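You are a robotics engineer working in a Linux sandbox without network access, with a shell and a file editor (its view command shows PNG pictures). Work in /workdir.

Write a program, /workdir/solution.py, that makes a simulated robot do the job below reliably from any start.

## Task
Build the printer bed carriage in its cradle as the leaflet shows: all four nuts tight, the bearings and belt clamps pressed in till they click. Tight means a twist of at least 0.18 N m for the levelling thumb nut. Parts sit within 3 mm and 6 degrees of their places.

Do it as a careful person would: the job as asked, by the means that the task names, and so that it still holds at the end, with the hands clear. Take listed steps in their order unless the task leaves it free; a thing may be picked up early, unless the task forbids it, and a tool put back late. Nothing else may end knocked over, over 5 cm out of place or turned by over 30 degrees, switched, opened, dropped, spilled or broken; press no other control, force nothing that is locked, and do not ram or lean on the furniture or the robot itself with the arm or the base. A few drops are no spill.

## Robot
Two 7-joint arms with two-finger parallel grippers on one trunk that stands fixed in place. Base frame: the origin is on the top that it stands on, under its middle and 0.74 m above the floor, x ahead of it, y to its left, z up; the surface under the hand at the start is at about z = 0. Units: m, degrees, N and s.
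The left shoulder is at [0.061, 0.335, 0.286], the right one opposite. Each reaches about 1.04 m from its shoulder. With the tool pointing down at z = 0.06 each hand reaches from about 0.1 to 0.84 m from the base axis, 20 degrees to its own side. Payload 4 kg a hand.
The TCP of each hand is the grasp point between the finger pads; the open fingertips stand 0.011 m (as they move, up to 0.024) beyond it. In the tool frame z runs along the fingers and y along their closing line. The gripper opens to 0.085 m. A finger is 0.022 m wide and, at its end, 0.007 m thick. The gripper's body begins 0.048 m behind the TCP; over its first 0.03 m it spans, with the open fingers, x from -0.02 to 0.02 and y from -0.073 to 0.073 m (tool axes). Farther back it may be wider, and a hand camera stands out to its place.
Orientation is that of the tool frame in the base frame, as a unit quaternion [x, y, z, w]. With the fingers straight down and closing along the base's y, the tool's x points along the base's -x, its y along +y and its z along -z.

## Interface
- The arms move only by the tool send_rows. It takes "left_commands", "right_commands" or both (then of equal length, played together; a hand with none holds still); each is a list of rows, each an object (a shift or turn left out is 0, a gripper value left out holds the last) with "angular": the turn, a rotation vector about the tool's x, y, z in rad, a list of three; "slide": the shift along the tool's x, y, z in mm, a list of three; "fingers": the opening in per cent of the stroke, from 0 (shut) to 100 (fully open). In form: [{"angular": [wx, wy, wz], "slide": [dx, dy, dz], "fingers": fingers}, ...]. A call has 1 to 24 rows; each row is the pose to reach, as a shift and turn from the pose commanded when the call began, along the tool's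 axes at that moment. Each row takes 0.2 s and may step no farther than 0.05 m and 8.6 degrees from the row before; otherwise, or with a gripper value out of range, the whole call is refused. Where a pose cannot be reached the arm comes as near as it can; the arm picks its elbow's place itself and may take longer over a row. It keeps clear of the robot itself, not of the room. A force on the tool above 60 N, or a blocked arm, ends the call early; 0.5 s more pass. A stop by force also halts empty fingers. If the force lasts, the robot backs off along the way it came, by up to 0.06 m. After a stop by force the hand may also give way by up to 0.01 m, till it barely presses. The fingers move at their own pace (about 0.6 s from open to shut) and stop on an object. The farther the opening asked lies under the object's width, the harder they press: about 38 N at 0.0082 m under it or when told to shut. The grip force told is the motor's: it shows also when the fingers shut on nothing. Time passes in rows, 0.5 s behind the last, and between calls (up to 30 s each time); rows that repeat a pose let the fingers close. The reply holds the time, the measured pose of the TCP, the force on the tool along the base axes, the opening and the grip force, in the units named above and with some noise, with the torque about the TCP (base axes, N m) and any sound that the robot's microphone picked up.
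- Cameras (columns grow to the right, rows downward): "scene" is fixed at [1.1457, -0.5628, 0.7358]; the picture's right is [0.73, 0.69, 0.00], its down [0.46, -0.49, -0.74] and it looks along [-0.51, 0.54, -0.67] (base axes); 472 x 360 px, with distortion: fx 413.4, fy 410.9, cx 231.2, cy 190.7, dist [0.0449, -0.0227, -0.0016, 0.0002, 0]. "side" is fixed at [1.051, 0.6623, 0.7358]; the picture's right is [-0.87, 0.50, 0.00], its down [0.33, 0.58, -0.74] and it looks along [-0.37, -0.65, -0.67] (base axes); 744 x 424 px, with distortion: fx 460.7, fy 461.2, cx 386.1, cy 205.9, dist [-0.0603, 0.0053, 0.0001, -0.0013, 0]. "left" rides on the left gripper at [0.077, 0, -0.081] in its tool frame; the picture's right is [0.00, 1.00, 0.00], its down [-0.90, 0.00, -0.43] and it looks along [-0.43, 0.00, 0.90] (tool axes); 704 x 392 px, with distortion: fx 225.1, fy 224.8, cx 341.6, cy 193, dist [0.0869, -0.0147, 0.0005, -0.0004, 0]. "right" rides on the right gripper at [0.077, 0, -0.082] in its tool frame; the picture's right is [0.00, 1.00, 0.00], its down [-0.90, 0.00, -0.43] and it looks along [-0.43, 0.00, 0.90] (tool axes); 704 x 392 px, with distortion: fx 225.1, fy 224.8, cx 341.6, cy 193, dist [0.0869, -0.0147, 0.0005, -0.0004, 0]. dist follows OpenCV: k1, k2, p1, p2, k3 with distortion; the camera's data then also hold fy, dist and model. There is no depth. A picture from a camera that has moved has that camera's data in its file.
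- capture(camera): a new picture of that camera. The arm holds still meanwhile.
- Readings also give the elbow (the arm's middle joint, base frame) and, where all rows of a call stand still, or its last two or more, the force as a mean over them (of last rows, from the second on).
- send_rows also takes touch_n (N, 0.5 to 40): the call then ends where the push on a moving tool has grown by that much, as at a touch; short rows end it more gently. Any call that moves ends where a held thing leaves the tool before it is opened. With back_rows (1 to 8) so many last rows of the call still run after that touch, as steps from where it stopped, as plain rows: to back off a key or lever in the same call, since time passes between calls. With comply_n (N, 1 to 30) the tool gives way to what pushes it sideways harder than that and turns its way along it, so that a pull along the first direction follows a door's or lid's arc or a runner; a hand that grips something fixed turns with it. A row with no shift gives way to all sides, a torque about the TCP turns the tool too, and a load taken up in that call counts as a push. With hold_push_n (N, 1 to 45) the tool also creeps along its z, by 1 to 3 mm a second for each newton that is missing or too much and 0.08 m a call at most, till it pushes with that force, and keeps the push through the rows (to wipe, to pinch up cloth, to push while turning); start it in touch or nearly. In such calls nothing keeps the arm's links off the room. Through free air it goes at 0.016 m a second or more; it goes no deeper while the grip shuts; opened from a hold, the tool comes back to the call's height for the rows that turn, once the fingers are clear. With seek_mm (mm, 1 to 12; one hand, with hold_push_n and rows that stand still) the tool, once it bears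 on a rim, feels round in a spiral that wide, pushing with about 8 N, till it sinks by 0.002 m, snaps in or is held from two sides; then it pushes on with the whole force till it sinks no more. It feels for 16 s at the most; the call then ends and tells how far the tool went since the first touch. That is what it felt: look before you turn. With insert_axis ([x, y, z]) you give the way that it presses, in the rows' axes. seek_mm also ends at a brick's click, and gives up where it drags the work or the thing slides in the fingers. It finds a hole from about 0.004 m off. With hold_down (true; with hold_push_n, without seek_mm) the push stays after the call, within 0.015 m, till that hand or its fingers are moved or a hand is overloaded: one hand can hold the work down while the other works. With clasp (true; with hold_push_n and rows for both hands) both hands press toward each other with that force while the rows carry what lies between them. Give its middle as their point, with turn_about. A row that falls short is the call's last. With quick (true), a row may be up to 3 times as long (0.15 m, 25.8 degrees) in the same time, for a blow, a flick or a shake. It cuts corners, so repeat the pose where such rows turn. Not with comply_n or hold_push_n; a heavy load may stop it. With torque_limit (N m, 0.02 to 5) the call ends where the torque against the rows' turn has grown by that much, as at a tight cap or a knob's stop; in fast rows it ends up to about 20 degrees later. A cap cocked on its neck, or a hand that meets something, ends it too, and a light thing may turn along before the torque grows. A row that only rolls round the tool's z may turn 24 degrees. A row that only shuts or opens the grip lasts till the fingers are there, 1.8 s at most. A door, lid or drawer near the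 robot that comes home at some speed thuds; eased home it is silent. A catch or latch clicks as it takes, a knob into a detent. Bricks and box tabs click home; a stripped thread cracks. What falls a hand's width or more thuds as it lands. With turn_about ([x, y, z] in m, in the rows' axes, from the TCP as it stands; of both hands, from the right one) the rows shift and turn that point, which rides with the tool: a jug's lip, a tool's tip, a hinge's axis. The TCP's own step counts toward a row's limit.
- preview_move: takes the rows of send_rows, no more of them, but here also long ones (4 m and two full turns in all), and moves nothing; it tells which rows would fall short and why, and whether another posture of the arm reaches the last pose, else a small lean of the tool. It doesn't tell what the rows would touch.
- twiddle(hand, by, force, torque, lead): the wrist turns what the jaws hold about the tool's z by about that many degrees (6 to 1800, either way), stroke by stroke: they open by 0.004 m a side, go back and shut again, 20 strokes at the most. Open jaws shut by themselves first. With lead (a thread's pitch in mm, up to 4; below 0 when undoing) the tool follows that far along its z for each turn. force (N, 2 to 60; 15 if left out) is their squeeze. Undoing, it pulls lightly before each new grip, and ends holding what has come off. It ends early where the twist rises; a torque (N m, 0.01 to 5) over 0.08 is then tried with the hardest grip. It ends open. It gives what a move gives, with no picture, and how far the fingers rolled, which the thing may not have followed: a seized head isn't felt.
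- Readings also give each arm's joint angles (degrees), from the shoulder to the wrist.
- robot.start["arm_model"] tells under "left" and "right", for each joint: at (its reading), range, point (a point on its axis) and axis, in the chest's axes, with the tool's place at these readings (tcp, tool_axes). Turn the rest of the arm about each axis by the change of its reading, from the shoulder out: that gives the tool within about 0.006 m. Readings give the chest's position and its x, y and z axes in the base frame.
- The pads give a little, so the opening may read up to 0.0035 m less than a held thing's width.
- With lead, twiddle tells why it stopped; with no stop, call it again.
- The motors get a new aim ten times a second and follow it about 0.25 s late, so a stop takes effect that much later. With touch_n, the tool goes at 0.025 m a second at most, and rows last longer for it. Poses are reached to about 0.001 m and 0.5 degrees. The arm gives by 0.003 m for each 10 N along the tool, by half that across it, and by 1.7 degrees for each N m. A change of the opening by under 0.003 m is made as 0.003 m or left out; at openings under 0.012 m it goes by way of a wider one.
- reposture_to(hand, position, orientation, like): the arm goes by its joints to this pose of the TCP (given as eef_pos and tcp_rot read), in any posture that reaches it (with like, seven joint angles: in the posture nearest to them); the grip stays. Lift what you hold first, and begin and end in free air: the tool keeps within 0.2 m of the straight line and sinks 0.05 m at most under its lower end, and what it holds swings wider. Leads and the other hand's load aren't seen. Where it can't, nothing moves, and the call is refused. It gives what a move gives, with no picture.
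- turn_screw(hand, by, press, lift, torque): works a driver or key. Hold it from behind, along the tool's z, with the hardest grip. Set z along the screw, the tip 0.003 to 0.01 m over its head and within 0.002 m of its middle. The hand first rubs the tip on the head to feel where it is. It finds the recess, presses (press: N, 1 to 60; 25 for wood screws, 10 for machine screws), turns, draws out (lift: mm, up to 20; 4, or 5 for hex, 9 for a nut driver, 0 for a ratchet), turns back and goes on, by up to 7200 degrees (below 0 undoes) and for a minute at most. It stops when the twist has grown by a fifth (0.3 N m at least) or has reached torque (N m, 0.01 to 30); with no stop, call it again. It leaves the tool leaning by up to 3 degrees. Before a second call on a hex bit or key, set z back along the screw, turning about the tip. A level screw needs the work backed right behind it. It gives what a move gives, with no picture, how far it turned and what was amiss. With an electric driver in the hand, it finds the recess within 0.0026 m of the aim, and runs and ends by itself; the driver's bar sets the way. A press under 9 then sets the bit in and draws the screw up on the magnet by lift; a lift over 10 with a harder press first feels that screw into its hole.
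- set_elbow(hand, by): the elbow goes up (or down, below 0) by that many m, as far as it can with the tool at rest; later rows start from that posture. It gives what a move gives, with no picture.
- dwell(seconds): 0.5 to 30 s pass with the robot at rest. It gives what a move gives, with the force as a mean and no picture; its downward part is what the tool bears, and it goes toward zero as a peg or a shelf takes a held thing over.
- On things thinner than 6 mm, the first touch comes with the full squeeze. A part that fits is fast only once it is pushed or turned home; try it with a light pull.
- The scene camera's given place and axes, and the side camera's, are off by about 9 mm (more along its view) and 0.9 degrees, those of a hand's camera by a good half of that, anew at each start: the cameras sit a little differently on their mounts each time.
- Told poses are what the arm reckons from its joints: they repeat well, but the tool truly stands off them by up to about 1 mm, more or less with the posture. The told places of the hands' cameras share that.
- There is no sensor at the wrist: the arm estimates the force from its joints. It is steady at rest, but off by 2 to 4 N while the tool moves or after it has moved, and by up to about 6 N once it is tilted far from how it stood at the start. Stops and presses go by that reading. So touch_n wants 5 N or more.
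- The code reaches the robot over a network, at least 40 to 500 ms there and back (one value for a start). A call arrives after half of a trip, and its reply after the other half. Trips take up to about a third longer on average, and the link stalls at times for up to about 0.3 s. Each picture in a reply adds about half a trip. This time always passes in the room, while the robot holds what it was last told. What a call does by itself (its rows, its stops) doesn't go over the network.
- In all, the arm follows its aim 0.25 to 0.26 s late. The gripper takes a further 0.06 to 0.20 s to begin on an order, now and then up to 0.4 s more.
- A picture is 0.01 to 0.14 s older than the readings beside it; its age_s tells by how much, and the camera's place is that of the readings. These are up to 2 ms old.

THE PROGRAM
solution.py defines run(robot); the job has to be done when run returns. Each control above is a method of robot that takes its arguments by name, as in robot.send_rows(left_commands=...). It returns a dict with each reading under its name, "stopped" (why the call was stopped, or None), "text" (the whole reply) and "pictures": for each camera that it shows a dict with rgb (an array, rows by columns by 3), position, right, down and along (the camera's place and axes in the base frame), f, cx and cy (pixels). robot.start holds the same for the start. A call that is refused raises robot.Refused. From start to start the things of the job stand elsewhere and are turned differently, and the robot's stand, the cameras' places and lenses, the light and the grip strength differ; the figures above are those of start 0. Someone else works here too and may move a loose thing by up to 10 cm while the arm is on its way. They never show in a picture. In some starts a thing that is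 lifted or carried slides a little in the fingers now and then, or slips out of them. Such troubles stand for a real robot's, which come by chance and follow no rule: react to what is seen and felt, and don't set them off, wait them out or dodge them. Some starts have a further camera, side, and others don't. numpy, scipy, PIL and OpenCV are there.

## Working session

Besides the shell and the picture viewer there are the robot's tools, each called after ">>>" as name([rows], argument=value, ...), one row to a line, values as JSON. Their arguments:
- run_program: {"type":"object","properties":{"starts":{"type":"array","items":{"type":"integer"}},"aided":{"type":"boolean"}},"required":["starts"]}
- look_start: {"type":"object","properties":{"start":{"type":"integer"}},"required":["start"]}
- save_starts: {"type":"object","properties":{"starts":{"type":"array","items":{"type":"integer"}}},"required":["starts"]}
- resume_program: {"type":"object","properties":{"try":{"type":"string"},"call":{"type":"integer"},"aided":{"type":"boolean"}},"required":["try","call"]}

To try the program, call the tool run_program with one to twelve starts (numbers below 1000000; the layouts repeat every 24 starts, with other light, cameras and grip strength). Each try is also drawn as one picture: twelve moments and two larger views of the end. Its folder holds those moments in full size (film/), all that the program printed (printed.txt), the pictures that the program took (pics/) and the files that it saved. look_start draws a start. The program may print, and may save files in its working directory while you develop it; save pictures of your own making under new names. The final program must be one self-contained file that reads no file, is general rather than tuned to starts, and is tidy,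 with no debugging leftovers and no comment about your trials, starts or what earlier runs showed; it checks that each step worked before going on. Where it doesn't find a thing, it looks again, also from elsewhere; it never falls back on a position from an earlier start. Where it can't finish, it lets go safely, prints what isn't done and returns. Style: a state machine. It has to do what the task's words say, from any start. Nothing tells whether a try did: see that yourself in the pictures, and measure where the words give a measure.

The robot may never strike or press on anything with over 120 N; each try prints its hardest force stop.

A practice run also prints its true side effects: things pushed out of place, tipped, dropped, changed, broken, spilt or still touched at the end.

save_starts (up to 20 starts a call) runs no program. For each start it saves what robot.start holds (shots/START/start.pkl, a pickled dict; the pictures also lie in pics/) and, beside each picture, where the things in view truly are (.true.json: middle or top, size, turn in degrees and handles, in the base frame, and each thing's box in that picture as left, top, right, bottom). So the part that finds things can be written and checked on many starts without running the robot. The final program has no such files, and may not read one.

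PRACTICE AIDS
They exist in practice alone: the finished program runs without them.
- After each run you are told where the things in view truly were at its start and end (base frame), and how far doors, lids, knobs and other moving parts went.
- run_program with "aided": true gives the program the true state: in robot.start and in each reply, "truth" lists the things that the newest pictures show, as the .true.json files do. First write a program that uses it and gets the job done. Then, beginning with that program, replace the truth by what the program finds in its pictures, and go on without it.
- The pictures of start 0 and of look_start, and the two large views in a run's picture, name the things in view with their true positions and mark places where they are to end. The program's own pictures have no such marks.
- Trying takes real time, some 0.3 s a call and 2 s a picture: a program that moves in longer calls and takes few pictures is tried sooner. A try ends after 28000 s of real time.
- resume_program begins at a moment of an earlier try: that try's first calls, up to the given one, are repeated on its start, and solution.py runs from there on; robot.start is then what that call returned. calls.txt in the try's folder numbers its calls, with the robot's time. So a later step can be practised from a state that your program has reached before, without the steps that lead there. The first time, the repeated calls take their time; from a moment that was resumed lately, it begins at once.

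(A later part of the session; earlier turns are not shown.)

```bash
cd /workdir && for s in 9 10 11 12 15 18; do grep -B1 -A1 "'touch_n': \(24\|32\|40\)" runs/023_start$s/log.txt | grep -v '^--' | sed -e 's/send_rows //' -e 's/the force on the tool.*{/{/' -e "s/{'touch_n': \([0-9]*\)}/t\1/" -e 's/ T \[[^]]*\]//' | cut -c1-150; echo; done | head -90
```

```text
[872 1967s] left 2  [703.   73.9  84.9] F [1.2 2.6 2.5] w0.0 g28  
[873 1970s] left 23 t24 [703.   74.4  79.8] F [-0.6  3.4  4.1] w0.0 g28 stopped in row 14 (left hand): {'heard': 'snap', 'stopped in row 14 (left hand
[874 1972s] left 4  [702.4  72.7 109.5] F [-0.7  2.5  1.2] w0.0 g28  
[913 2072s] left 2  [786.1  69.7  86.8] F [0.1 1.4 1.6] w0.0 g28  
[914 2077s] left 23 t24 [796.3  69.9  62.4] F [ 8.9  1.8 17.2] w0.0 g25  {'heard': 'snap'}
[915 2079s] left 6  [782.7  70.3  95.6] F [10.7  0.8  1.9] w0.0 g25  

[824 1904s] right 2  [646.4 -80.5  84.2] F [-0.3 -1.3 -0.7] w0.0 g24  
[825 1907s] right 23 t24 [647.1 -80.4  78.9] F [ 0.4 -3.5  2. ] w0.0 g23 stopped in row 13 (right hand): {'heard': 'snap', 'stopped in row 13 (right h
[826 1909s] right 4  [645.3 -80.1 108.6] F [ 0.2 -2.4 -1.5] w0.0 g24  
[864 1988s] right 2  [738.1 -81.9  85.4] F [ 0.5 -2.9  0.3] w0.0 g23  
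[865 1991s] right 23 t24 [738.5 -81.8  80.9] F [ 0.1 -0.7 -0.7] w0.0 g23 stopped in row 15 (right hand): {'heard': 'snap', 'stopped in row 15 (right h
[866 1993s] right 4  [737.2 -81.  111.2] F [ 1.3 -1.5 -1.5] w0.0 g24  
[939 2157s] right 2  [ 689.7 -103.6   85.9] F [ 1.7 -2.  -0.2] w0.0 g23  
[940 2160s] right 23 t24 [ 690.  -103.4   81.1] F [ 0.5 -1.3  1.2] w0.0 g23 stopped in row 13 (right hand): {'heard': 'snap', 'stopped in row 13 (righ
[941 2162s] right 4  [ 689.2 -104.1  110.7] F [ 0.9 -1.1 -1.2] w0.0 g23  
[1012 2310s] right 2  [691.6 -49.2  87.5] F [ 1.  -1.3  0.2] w0.0 g23  
[1013 2314s] right 23 t24 [692.3 -49.4  82.3] F [-0.7 -3.9  0.2] w0.0 g19 stopped in row 13 (right hand): {'heard': 'snap', 'stopped in row 13 (right 
[1014 2315s] right 4  [691.4 -49.6 112.3] F [-0.6 -2.2  0.3] w0.0 g24  

[878 1764s] left 2  [646.3  69.9  84.8] F [ 0.6  0.8 -0.5] w0.0 g28  
[879 1767s] left 23 t24 [646.6  69.9  78.8] F [0.4 0.3 0.9] w0.0 g24 stopped in row 13 (left hand): {'heard': 'snap', 'stopped in row 13 (left hand)':
[880 1769s] left 4  [645.8  70.3 108.9] F [ 0.8 -2.  -0.5] w0.0 g28  
[916 1834s] left 2  [738.4  67.9  87. ] F [-0.7 -1.4  0.2] w0.0 g27  
[917 1838s] left 23 t24 [738.1  68.9  80.9] F [-2.2 -0.3  1.6] w0.0 g28 stopped in row 14 (left hand): {'heard': 'snap', 'stopped in row 14 (left hand
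[918 1839s] left 4  [737.9  67.9 110.8] F [ 0.7 -1.4 -1.1] w0.0 g28  
[1054 2098s] left 2  [694.5  39.6  88. ] F [-0.9  0.1 -0.9] w0.0 g28  
[1055 2101s] left 23 t24 [693.8  39.3  82.5] F [-0.7  0.6  0.5] w0.0 g24 stopped in row 14 (left hand): {'heard': 'snap', 'stopped in row 14 (left han
[1056 2102s] left 4  [693.8  39.9 112.4] F [ 0.5 -0.2 -1.5] w0.0 g28  
[1121 2231s] left 2  [690.9  92.6  87.2] F [ 0.  -1.6  0.6] w0.0 g27  
[1122 2234s] left 23 t24 [690.9  91.6  81.4] F [-1.8  0.2  3.3] w0.0 g24 stopped in row 13 (left hand): {'heard': 'snap', 'stopped in row 13 (left han
[1123 2235s] left 4  [690.2  92.9 110.9] F [ 0.  -1.2 -1. ] w0.0 g27  

[799 1815s] left 2  [646.7 120.   84.8] F [ 0.5 -1.2  1.5] w0.0 g26  
[800 1818s] left 23 t24 [646.5 120.   78.6] F [-1.6  1.6  2. ] w0.0 g26 stopped in row 12 (left hand): {'heard': 'snap', 'stopped in row 12 (left hand
[801 1820s] left 4  [646.9 120.  109.5] F [0.2 1.4 0.8] w0.0 g26  
[840 1902s] left 2  [741.8 116.6  85.6] F [ 0.2 -0.5  0.5] w0.0 g27  
[841 1905s] left 23 t24 [741.4 116.9  79.9] F [-1.8  2.4  2.9] w0.0 g27 stopped in row 14 (left hand): {'heard': 'snap', 'stopped in row 14 (left hand
[842 1907s] left 4  [741.  117.8 110.2] F [0.5 0.4 0.7] w0.0 g27  
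[936 2099s] left 2  [690.3 142.5  86. ] F [0.  0.1 1.1] w0.0 g27  
[937 2102s] left 23 t24 [690.5 141.7  80.9] F [-0.9 -0.8  2.3] w0.0 g23 stopped in row 13 (left hand): {'heard': 'snap', 'stopped in row 13 (left hand
[938 2104s] left 4  [690.5 142.5 110.9] F [0.9 1.3 0.6] w0.0 g26  
[1033 2299s] left 2  [690.   96.6  86.6] F [ 1.6 -0.3  1.4] w0.0 g27  
[1034 2302s] left 23 t24 [690.3  96.8  81.1] F [1.2 0.4 1.3] w0.0 g26 stopped in row 13 (left hand): {'heard': 'snap', 'stopped in row 13 (left hand)'
[1035 2304s] left 4  [688.8  95.7 110.5] F [ 0.9 -0.7  0.5] w0.0 g27  

[960 2066s] right 2  [652.5  15.2  85.2] F [-0.8 -0.3  0.4] w0.0 g30  
[961 2069s] right 23 t24 [652.3  15.9  80.4] F [-1.4 -1.4  0.8] w0.0 g30 stopped in row 13 (right hand): {'heard': 'snap', 'stopped in row 13 (right h
[962 2070s] right 4  [652.9  14.9 110.3] F [-1.2 -1.1 -0.1] w0.0 g30  
[1116 2395s] left 2  [736.8  16.1  86. ] F [ 1.1 -1.8  1.8] w0.0 g27  
[1117 2398s] left 23 t24 [737.5  16.1  80.6] F [ 0.7 -0.9  3.7] w0.0 g27 stopped in row 15 (left hand): {'heard': 'snap', 'stopped in row 15 (left han
[1118 2400s] left 4  [736.3  15.7 110.4] F [ 2.3 -1.1 -0.4] w0.0 g26  
[1214 2589s] left 2  [693.7  34.5  87.3] F [ 2.6 -1.3  2.3] w0.0 g30  
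[1215 2592s] left 23 t24 [695.   34.3  82.2] F [ 0.5 -0.7  4. ] w0.0 g27 stopped in row 13 (left hand): {'heard': 'snap', 'stopped in row 13 (left han
[1216 2594s] left 4  [693.6  35.1 112.4] F [ 1.9 -2.  -0.2] w0.0 g29  
[1324 2822s] right 2  [696.4  -0.9  87.6] F [-0.2  0.9  0.6] w0.0 g30  
[1325 2825s] right 23 t24 [697.2  -0.4  83.9] F [-2.1  0.3  3.2] w0.0 g27 stopped in row 14 (right hand): {'stopped in row 14 (right hand)': "the forc
[1326 2826s] right 1  [695.3  -1.2  85.8] F [-0.8  0.9 -0.3] w0.0 g29  
[1327 2830s] right 22 t32 [694.9  -0.9  82.6] F [-0.9  1.   1.8] w0.0 g27 stopped in row 16 (right hand): {'heard': 'snap', 'stopped in row 16 (right 
[1328 2832s] right 4  [695.9  -0.6 112. ] F [-0.7  1.7 -0.6] w0.0 g30  

[896 2069s] left 2  [703.1  17.   85.2] F [ 0.3  0.6 -1.1] w0.0 g28  
[897 2073s] left 23 t24 [703.6  16.1  79.6] F [-0.4  0.5  0.5] w0.0 g27 stopped in row 14 (left hand): {'heard': 'snap', 'stopped in row 14 (left hand
[898 2075s] left 4  [703.2  16.3 110.1] F [-0.3  0.7 -2. ] w0.0 g28  
[939 2170s] left 2  [785.1  18.7  87. ] F [-1.  -0.6 -1.9] w0.0 g30  
[940 2174s] left 23 t24 [786.2  18.6  81. ] F [-3.   0.9 -0.1] w0.0 g30 stopped in row 15 (left hand): {'heard': 'snap', 'stopped in row 15 (left hand
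[941 2176s] left 4  [784.3  18.3 111.2] F [ 0.1  0.2 -1.2] w0.0 g30  
[1012 2332s] right 2  [745.2  -0.9  88.2] F [ 1.6  1.2 -0.3] w0.0 g30  
[1013 2336s] right 23 t24 [745.   -0.6  83.4] F [0.2 0.6 1.7] w0.0 g27 stopped in row 15 (right hand): {'heard': 'snap', 'stopped in row 15 (right han
[1014 2337s] right 4  [744.4  -0.9 113.2] F [ 0.6  1.5 -2.2] w0.0 g30  
```

```bash
cd /workdir && cat runs/0*/log.txt runs/0*/printed.txt 2>/dev/null | grep -o "{'[^}]*}$" | grep -v -e touch_n -e "^{'heard': 'snap'}" | sed -e 's/[0-9.]\+/N/g' -e 's/left\|right/H/g' | sort | uniq -c | sort -rn | cut -c1-420 | head -20; grep -h -i -r "short\|cannot be reached\|reach" runs/00[3-9]*/printed.txt | cut -c1-300 | head
```

```text
     81 {'stopped in row N (H hand)': "the force on the tool changed by as much as was asked; the commanded pose now lies on the row's line, as far along as the tool got"}
     52 {'heard': 'snap', 'stopped in row N (H hand)': "the force on the tool changed by as much as was asked; the commanded pose now lies on the row's line, as far along as the tool got"}
     38 {'stopped in row N (H hand)': 'the torque grew by the amount asked; the commanded pose is now the measured one'}
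      8 {'the H tool went since the first touch': [-N, -N, -N], 'stopped in row N (H hand)': 'it sank and bears again, or is held from two sides; the commanded pose is now the measured one'}
      7 {'fingers rolled': N, 'strokes': N}
      5 {'the H tool went since the first touch': [-N, N, -N], 'stopped in row N (H hand)': 'it sank and bears again, or is held from two sides; the commanded pose is now the measured one'}
      3 {'H hand out of reach, approached as far as the arm can': 'row N (row N: joint N at its end (N is at the shoulder); short by N m and N degrees)'}
      2 {'the H tool went since the first touch': [-N, N, -N], 'heard': 'snap', 'stopped in row N (H hand)': 'it sank and bears again, or is held from two sides; the commanded pose is now the measured one'}
      2 {'stopped in row N (H hand)': 'the held thing H the tool; the commanded pose is now the measured one'}
      1 {'the H tool went since the first touch': [-N, N, N], 'stopped in row N (H hand)': 'it sank and bears again, or is held from two sides; the commanded pose is now the measured one'}
      1 {'the H tool went since the first touch': [-N, -N, N], 'stopped in row N (H hand)': 'it sank and bears again, or is held from two sides; the commanded pose is now the measured one'}
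```

```bash
cd /workdir; wc -l src/*.py dev/*.py
```

```text
   143 src/a_geometry.py
   108 src/b_robot.py
   109 src/c_view.py
   159 src/d_fit.py
   199 src/e_parts.py
   117 src/ee_find.py
   164 src/f_arm.py
   224 src/g_station.py
   103 src/h_plan.py
   167 src/i_handle.py
   244 src/j_job.py
     8 dev/build.py
    42 dev/calib0.py
    24 dev/cam.py
    16 dev/col.py
    18 dev/colplot.py
    25 dev/colstat.py
    25 dev/crad.py
    27 dev/edge.py
   103 dev/hooks.py
    65 dev/kin.py
    41 dev/lib0.py
   129 dev/lib1.py
    63 dev/load.py
    39 dev/m1.py
    13 dev/m2.py
    23 dev/meas.py
     4 dev/mkstate.py
    13 dev/mont.py
    18 dev/plot.py
    60 dev/sil.py
     9 dev/slips.py
    11 dev/sum.py
     9 dev/sv.py
    17 dev/t_b.py
    26 dev/t_cal.py
    18 dev/t_clamp.py
     7 dev/t_clamp2.py
    27 dev/t_find.py
    24 dev/t_insp.py
    22 dev/t_lens.py
    47 dev/t_plan.py
    17 dev/t_route.py
    79 dev/t_sim.py
    18 dev/t_start.py
    14 dev/t_swing.py
    16 dev/t_v.py
    14 dev/truth.py
     9 dev/tv.py
    35 dev/x_base.py
    57 dev/x_first.py
    46 dev/x_job.py
     2 dev/x_loc.py
    22 dev/x_nut.py
    12 dev/x_nut2.py
    41 dev/x_nut3.py
    33 dev/x_nut4.py
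     7 dev/x_off.py
    28 dev/x_press.py
    22 dev/x_step.py
    23 dev/x_survey.py
  3205 total
```

```bash
cd /workdir; cat src/a_geometry.py src/b_robot.py src/f_arm.py
```

```text
"""Builds the printer bed carriage in its cradle.

Order of work, as on the leaflet: bed, springs, carriage plate, thumb nuts, bearings, belt clamps.
Lengths are in metres and angles in radians; part drawings are given in millimetres.
A pose is a 4 x 4 matrix in the base frame unless said otherwise.
"""
from collections import Counter, namedtuple
from dataclasses import dataclass
from itertools import product

import cv2
import numpy as np
from scipy.optimize import least_squares
from scipy.sparse.csgraph import dijkstra
from scipy.spatial.transform import Rotation

MM = 0.001
DEG = np.pi / 180
X, Y, Z = np.eye(3)


class Trouble(Exception):
    """A step did not go as planned."""


# ---------------------------------------------------------------- geometry

def pose(position=(0, 0, 0), turn=(0, 0, 0)):
    matrix = np.eye(4)
    matrix[:3, :3] = Rotation.from_rotvec(turn).as_matrix()
    matrix[:3, 3] = position
    return matrix


def shift(x=0.0, y=0.0, z=0.0):
    return pose((x, y, z))


def spin(axis, angle):
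    return pose(turn=axis * angle)


def inverse(matrix):
    return np.linalg.inv(matrix)


def carry(matrix, points):
    return np.asarray(points) @ matrix[:3, :3].T + matrix[:3, 3]


def placed(matrix, solids):
    return [carry(matrix, solid) for solid in solids]


def turn_of(matrix):
    return Rotation.from_matrix(matrix[:3, :3]).as_rotvec()


def yaw_of(matrix):
    return np.arctan2(matrix[1, 0], matrix[0, 0])


def tilt_of(matrix):
    return np.arccos(np.clip(matrix[2, 2], -1, 1))


def norm(vectors):
    return np.linalg.norm(vectors, axis=-1)


def apart(first, second):
    """Level distance between two poses."""
    return norm(first[:2, 3] - second[:2, 3])


def between(first, second, share):
    blend = first @ pose(turn=share * turn_of(inverse(first) @ second))
    blend[:3, 3] = first[:3, 3] + share * (second[:3, 3] - first[:3, 3])
    return blend


def raised(matrix, height):
    return shift(z=height) @ matrix


def pointing(heading, lean):
    """The tool pointing down, its camera toward the heading and its fingers leaning that way."""
    return spin(Z, heading) @ spin(Y, -lean) @ spin(X, np.pi)


def block(x0, x1, y0, y1, z0, z1):
    """Corners of a box drawn in millimetres."""
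    return np.array(list(product((x0, x1), (y0, y1), (z0, z1)))) * MM


def rod(x, y, z0, z1, radius, sides=24):
    """Corners of an upright cylinder drawn in millimetres."""
    angles = np.arange(sides) * 2 * np.pi / sides
    return np.array([(x + radius * np.cos(a), y + radius * np.sin(a), z) for z in (z0, z1) for a in angles]) * MM


def covers(place, solids, point, margin=0.0):
    """Whether a point lies over or under the outline box of some solids."""
    corners, local = np.vstack(solids)[:, :2], carry(inverse(place), point)[:2]
    return bool((local >= corners.min(0) - margin).all() and (local <= corners.max(0) + margin).all())


def balls_of(solids):
    """Points all over the outline boxes of some solids, as balls of no size."""
    points = [np.array(list(product(*(np.linspace(low, high, int((high - low) / 0.025) + 2)
                                      for low, high in zip(solid.min(0), solid.max(0)))))) for solid in solids]
    return np.pad(np.vstack(points), ((0, 0), (0, 1)))


class Obstacles:
    """Boxes and balls that the arm has to keep off."""

    def __init__(self):
        self.frames, self.halves = [], []
        self.balls = np.zeros((0, 4))

    def add(self, place, solids):
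        for solid in solids:
            low, high = solid.min(0), solid.max(0)
            self.frames.append(inverse(place @ pose((low + high) / 2))[:3])
            self.halves.append((high - low) / 2)

    def add_balls(self, balls):
        self.balls = np.vstack([self.balls, balls])

    def gaps(self, balls):
        """For each of these balls (x, y, z, radius), the gap to the nearest obstacle."""
        centres = balls[:, :3]
        frames = np.array(self.frames)
        beyond = np.abs(centres @ frames[:, :, :3].transpose(0, 2, 1) + frames[:, None, :, 3])
        beyond -= np.array(self.halves)[:, None]
        to_boxes = norm(np.maximum(beyond, 0)) + np.minimum(beyond.max(-1), 0)
        to_balls = norm(centres - self.balls[:, None, :3]) - self.balls[:, 3:]
        return np.vstack([to_boxes, to_balls]).min(0) - balls[:, 3]

    def clearance(self, balls):
        """The least gap between any of these balls and the obstacles or the bench."""
        return min(self.gaps(balls).min(), (balls[:, 2] - balls[:, 3]).min())
# ---------------------------------------------------------------- the robot's build

STROKE = 0.085
PAD_HALF_WIDTH = 0.011
PAD_THICKNESS = 0.007
PAD_LENGTH = 0.0375
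CAMERA_AT = np.array([0.077, 0.0, -0.081])
CAMERA_LOOKS = np.array([-0.43, 0.0, 0.903])
CAMERA_DOWN = np.array([-0.903, 0.0, -0.43])
HAND_BALLS = np.array([(0, 22, -69, 21), (0, -22, -69, 21), (0, 0, -105, 39), (0, 0, -140, 43), (0, 0, -180, 48),
                       (0, 0, -225, 52), (0, 0, -268, 58), (0, 0, -310, 68), (82, 0, -92, 30),
                       (50, 0, -120, 24), (50, 0, -168, 34),
                       *product((-45,), (-17, 0, 17), (-92, -107, -122), (13,))]) * MM
TRUNK = [block(-85, 85, -85, 85, 0, 130), block(-60, 60, -60, 60, 0, 900)]

# For each joint: the range that may be used and the range that is comfortable, in degrees.
JOINT_USABLE = np.array([(-165, 165), (-20, 110), (-1, 1), (17, 141), (-140, 140), (14, 112), (-163, 163)]) * DEG
JOINT_EASY = np.array([(-120, 120), (0, 80), (-1, 1), (45, 125), (-50, 50), (35, 95), (-100, 100)]) * DEG
JOINT_STRAIN = np.array([0.3, 1.0, 0.0, 12.0, 0.6, 7.0, 1.0])


def reach_of_fingers(opening):
    """How far the fingertips stand beyond the TCP; the pads swing on links as they shut."""
    link, open_offset = 0.05715, 0.0376
    offset = open_offset - (STROKE - opening) / 2
    return 0.0105 + np.sqrt(link ** 2 - offset ** 2) - np.sqrt(link ** 2 - open_offset ** 2)


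def hand_balls(opening):
    """The hand as balls (x, y, z, radius) in the tool frame; the pads are a lattice of points."""
    tip, half = reach_of_fingers(opening), opening / 2
    finger = [(x, half + y, tip - z, 0.0) for x in np.linspace(-PAD_HALF_WIDTH, PAD_HALF_WIDTH, 6)
              for y in (0, PAD_THICKNESS / 2, PAD_THICKNESS) for z in (0, 0.005, 0.011, 0.018)]
    finger += [(0, half + 0.007, tip - 0.018, 0.007), (0, half + 0.009, tip - 0.032, 0.011),
               (0, half + 0.013, tip - 0.050, 0.017), (0, 0.5 * half + 0.031, -0.066, 0.021)]
    finger = np.array(finger)
    return np.vstack([finger, finger * (1, -1, 1, 1), HAND_BALLS])


def finger_solids(opening):
    """The fingers as they hide things from the hand's camera, in the tool frame."""
    tip, half = reach_of_fingers(opening) / MM, opening / 2 / MM
    pad = block(-11, 11, half, half + 7, tip - 38, tip - 1)
    holder = np.vstack([block(-7, 7, half, half + 13, tip - 12, tip - 11),
                        block(-13, 13, half + 2, half + 20, tip - 50, tip - 42)])
    links = np.vstack([block(-19, 19, half + 2, half + 24, tip - 44, tip - 42), block(-20, 20, 8, 80, -62, -60),
                       block(-15, 15, half + 20, half + 44, tip - 56, tip - 48)])
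    palm = block(-25, 25, 0, 40, -70, -51)
    return [solid * (1, side, 1) for solid in (pad, holder, links, palm) for side in (1, -1)]


def moved_balls(matrix, balls):
    return np.column_stack([carry(matrix, balls[:, :3]), balls[:, 3]])


class Kinematics:
    """One arm's joints, with a closed solution for the posture that has the elbow straight up."""

    def __init__(self, model, readings):
        chest = pose(readings["chest position"])
        chest[:3, :3] = np.array(readings["chest axes"]).T
        self.points = carry(chest, model["point"])
        self.axes = np.array(model["axis"]) @ chest[:3, :3].T
        self.axes /= norm(self.axes)[:, None]
        self.tool = chest @ pose(model["tcp"], Rotation.from_matrix(np.array(model["tool_axes"]).T).as_rotvec())
        self.points, self.axes, self.tool = self.forward(-np.radians(model["at"]))
        self.signs = np.sign(self.axes[:, 1] + self.axes[:, 2])
        self.shoulder = np.append(self.points[0, :2], self.points[1, 2])
        self.upper_arm, self.forearm, self.hand = np.diff(np.append(self.points[1::2, 2], self.tool[2, 3]))

    def forward(self, joints):
        """Points on the joints, their axes and the tool's pose."""
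        motion = np.eye(4)
        points, axes = [], []
        for point, axis, step in zip(self.points, self.axes,
                                     Rotation.from_rotvec(self.axes * joints[:, None]).as_matrix()):
            points.append(carry(motion, point))
            axes.append(motion[:3, :3] @ axis)
            motion[:3, 3] += motion[:3, :3] @ (point - step @ point)
            motion[:3, :3] = motion[:3, :3] @ step
        return np.array(points), np.array(axes), motion @ self.tool

    def solve(self, poses):
        """Joint angles and strain for each pose; the strain is infinite for a pose out of reach."""
        poses = np.reshape(poses, (-1, 4, 4))
        wrist = poses[:, :3, 3] - self.hand * poses[:, :3, 2] - self.shoulder
        swing = np.arctan2(wrist[:, 1], wrist[:, 0])
        cosine = (norm(wrist) ** 2 - self.upper_arm ** 2 - self.forearm ** 2) / (2 * self.upper_arm * self.forearm)
        elbow = np.arccos(np.clip(cosine, -1, 1))
        lift = np.arctan2(norm(wrist[:, :2]), wrist[:, 2]) - np.arctan2(
            self.forearm * np.sin(elbow), self.upper_arm + self.forearm * np.cos(elbow))
        forearm = Rotation.from_euler("ZY", np.column_stack([swing, lift + elbow])).as_matrix()
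        rest = forearm.transpose(0, 2, 1) @ poses[:, :3, :3] @ self.tool[:3, :3].T
        joints = np.column_stack([swing, lift, 0 * lift, elbow, np.arctan2(rest[:, 1, 2], rest[:, 0, 2]),
                                  np.arccos(np.clip(rest[:, 2, 2], -1, 1)), np.arctan2(rest[:, 2, 1], -rest[:, 2, 0])])
        strain = (joints - np.clip(joints, *JOINT_EASY.T)) ** 2 @ JOINT_STRAIN
        strain[(joints != np.clip(joints, *JOINT_USABLE.T)).any(1)] = np.inf
        return joints * self.signs, strain

    def link_balls(self, joints):
        """Upper arm and forearm as balls, and the tool's pose."""
        points, _, tool = self.forward(joints)
        shoulder, elbow, wrist = points[1::2]
        centres = [shoulder + share * (elbow - shoulder) for share in np.linspace(0.3, 1, 6)]
        centres += [elbow + share * (wrist - elbow) for share in np.linspace(0.2, 0.8, 4)]
        return np.column_stack([centres, np.full(len(centres), 0.062)]), tool


# ---------------------------------------------------------------- moving an arm

class Arm:
    """Commands and readings of one arm; `aim` is the pose that the tool was last told to hold."""

    def __init__(self, station, hand):
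        self.station, self.hand = station, hand
        start = station.robot.start
        self.kinematics = Kinematics(start["arm_model"][hand], start)
        self.mount = inverse(self.tool) @ View(start["pictures"][hand]).pose
        self.aim = self.tool
        self.gains = np.ones(3)
        self.cradle = None
        self.load = np.zeros((0, 4))
        outward = np.sign(self.kinematics.shoulder[1]) * 35 * DEG
        self.parking = shift(*self.kinematics.shoulder[:2]) @ spin(Z, outward) @ shift(0.4, 0, 0.33) @ pointing(0, 0)

    def reading(self, name):
        return np.array(self.station.readings[f"{self.hand}_{name}"], float)

    @property
    def tool(self):
        return pose(self.reading("eef_pos"), Rotation.from_quat(self.reading("tcp_rot")).as_rotvec())

    @property
    def joints(self):
        return np.radians(self.reading("joint angles"))

    @property
    def opening(self):
        return float(np.clip(self.reading("width"), 0, STROKE))

    def balls(self, joints, hand):
        links, tool = self.kinematics.link_balls(joints)
        return np.vstack([links, moved_balls(tool, hand)])

    def hand_and_load(self):
        return np.vstack([hand_balls(self.opening), self.load])

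    def capture(self):
        """A picture whose pose is reckoned from the tool's, so that both are off in the same way."""
        self.rest()
        return self.view_of(self.station.robot.capture(camera=self.hand)["pictures"][self.hand])

    def view_of(self, picture):
        view = View(picture, self.gains)
        view.tool = self.tool
        view.mount(self.mount)
        view.screens = placed(view.tool, finger_solids(self.opening))
        return view

    def send(self, poses, fingers=None, **options):
        """One call through these poses; gives the reason for a stop, if any."""
        rows = []
        back = inverse(self.aim)
        for target, opening in zip(poses, np.broadcast_to(fingers, len(poses))):
            step = back @ target
            rows.append({"slide": (step[:3, 3] / MM).tolist(), "angular": turn_of(step).tolist()})
            if opening is not None:
                rows[-1]["fingers"] = float(np.clip(100 * opening / STROKE, 0, 100))
        stopped = self.station.call("send_rows", **{f"{self.hand}_commands": rows}, **options)["stopped"]
        lost = stopped or {"hold_push_n", "comply_n"} & set(options) or not self.near(poses[-1], 0.015)
        self.aim = self.tool if lost else poses[-1]
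        return stopped

    def follow(self, path, stride=0.035, **options):
        """Goes through the poses of a path, in rows that are short enough; gives the reason for a stop."""
        rows = [self.aim]
        for target in path:
            first, step = rows[-1], inverse(rows[-1]) @ target
            count = int(max(norm(step[:3, 3]) / stride, norm(turn_of(step)) / (7.5 * DEG))) + 1
            rows += [between(first, target, (k + 1) / count) for k in range(count)]
        for index in range(1, len(rows), 24):
            stopped = self.send(rows[index:index + 24], **options)
            if stopped or not self.near(rows[index:index + 24][-1], 0.015):
                return stopped or "it fell short"
        return None

    def near(self, target, distance, angle=np.pi):
        step = inverse(self.tool) @ target
        return norm(step[:3, 3]) <= distance and norm(turn_of(step)) <= angle

    def go(self, *path, stride=0.035, **options):
        """Follows a path through free air, where the readings tell how well the aim is known."""
        stopped = self.follow(path, stride, **options)
        arrived = not stopped and self.near(path[-1], 0.006, 3 * DEG)
        self.aim = between(self.aim, self.tool, 0.35 if self.near(self.aim, 0.0015) else 1.0)
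        if not arrived:
            raise Trouble(f"the {self.hand} arm did not arrive: {stopped or 'it fell short'}")

    def settle(self, target):
        """Takes the tool exactly over a place. The joints stick in small steps, so each new try is from higher up."""
        self.go(target, stride=0.005, touch_n=12)
        for _ in range(4):
            if apart(self.tool, target) < 0.35 * MM and self.near(target, MM, 0.2 * DEG):
                break
            if self.tool[2, 3] > target[2, 3] + 1.5 * MM:
                raise Trouble(f"the {self.hand} hand bears on something")
            self.go(raised(target, 0.003), target)

    def set_fingers(self, opening):
        self.send([self.aim], fingers=opening)

    def rest(self, seconds=0.5):
        self.station.call("dwell", seconds=seconds)

    def fits(self, target, obstacles, hand, margin):
        """Whether the arm can stand with its tool at this pose."""
        joints, strain = self.kinematics.solve(target)
        return (np.isfinite(strain[0]) and obstacles.clearance(moved_balls(target, hand)) >= margin
                and obstacles.clearance(self.kinematics.link_balls(joints[0])[0]) >= margin)

    def lifted(self, tool, hand, height):
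        """A pose over this one with all of the hand above a height, drawn in or out where reach asks for it."""
        rise = max(height - (carry(tool, hand[:, :3])[:, 2] - hand[:, 3]).min(), 0.0)
        inward = np.append(self.kinematics.shoulder[:2] - tool[:2, 3], 0)
        for pull in sorted(np.arange(-0.1, 0.21, 0.01), key=abs):
            target = pose(rise * Z + pull * inward / norm(inward)) @ tool
            if np.isfinite(self.kinematics.solve(target)[1][0]):
                return target
        return None

    def route(self, target, obstacles):
        """A clear path to a pose: up, over by way of the joints, and down."""
        hand, here = self.hand_and_load(), self.tool
        least = min(obstacles.clearance(moved_balls(end, hand)) for end in (here, target))
        heights = (0.0, 0.06, 0.075, 0.1, 0.14, 0.2, 0.3)
        for height, bow in product(heights if apart(here, target) < 0.05 else heights[1:], (0.0, 0.12)):
            ends = [self.lifted(end, hand, height) for end in (here, target)]
            if any(end is None for end in ends):
                continue
            first, last = self.kinematics.solve(ends)[0]
            count = int(max(np.abs(last - first).max() / (5 * DEG), norm(ends[1][:3, 3] - ends[0][:3, 3]) / 0.02)) + 1
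            over = [self.kinematics.forward(first + share * (last - first))[2] for share in np.arange(1, count) / count]
            over = [raised(step, bow * np.sin(np.pi * (k + 1) / count)) for k, step in enumerate(over)]
            ramps = [between(low, high, share) for low, high in zip((here, target), ends) for share in (0.3, 0.6, 1)]
            margin = 0.012 if height else min(0.012, least - MM)
            if (all(self.fits(step, obstacles, hand, max(margin, 0.004)) for step in over)
                    and all(self.fits(step, obstacles, hand, min(0.004, least - MM)) for step in ramps)):
                return [ends[0], *over, ends[1], target]
        raise Trouble(f"the {self.hand} arm has no clear way")

    def travel(self, target, obstacles):
        self.go(*self.route(target, obstacles))
        if abs(self.joints[2]) > 12 * DEG and obstacles.clearance(moved_balls(target, self.hand_and_load())) > 0.012:
            self.take_posture(target)

    def take_posture(self, target):
        """Goes by the joints to the posture with the elbow up."""
        reply = self.station.call("reposture_to", hand=self.hand, position=target[:3, 3].tolist(),
                                  orientation=Rotation.from_matrix(target[:3, :3]).as_quat().tolist(),
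                                  like=np.degrees(self.kinematics.solve(target)[0][0]).tolist())
        self.aim = self.tool if reply["stopped"] else target
        if reply["stopped"]:
            raise Trouble(f"the {self.hand} arm did not arrive: {reply['stopped']}")

    def sweep_clearance(self, target, obstacles):
        """The least gap on the way that take_posture would go."""
        first, last = self.joints, self.kinematics.solve(target)[0][0]
        hand = self.hand_and_load()
        return min(obstacles.clearance(self.balls(first + share * (last - first), hand))
                   for share in np.linspace(0.05, 1, 20))
```

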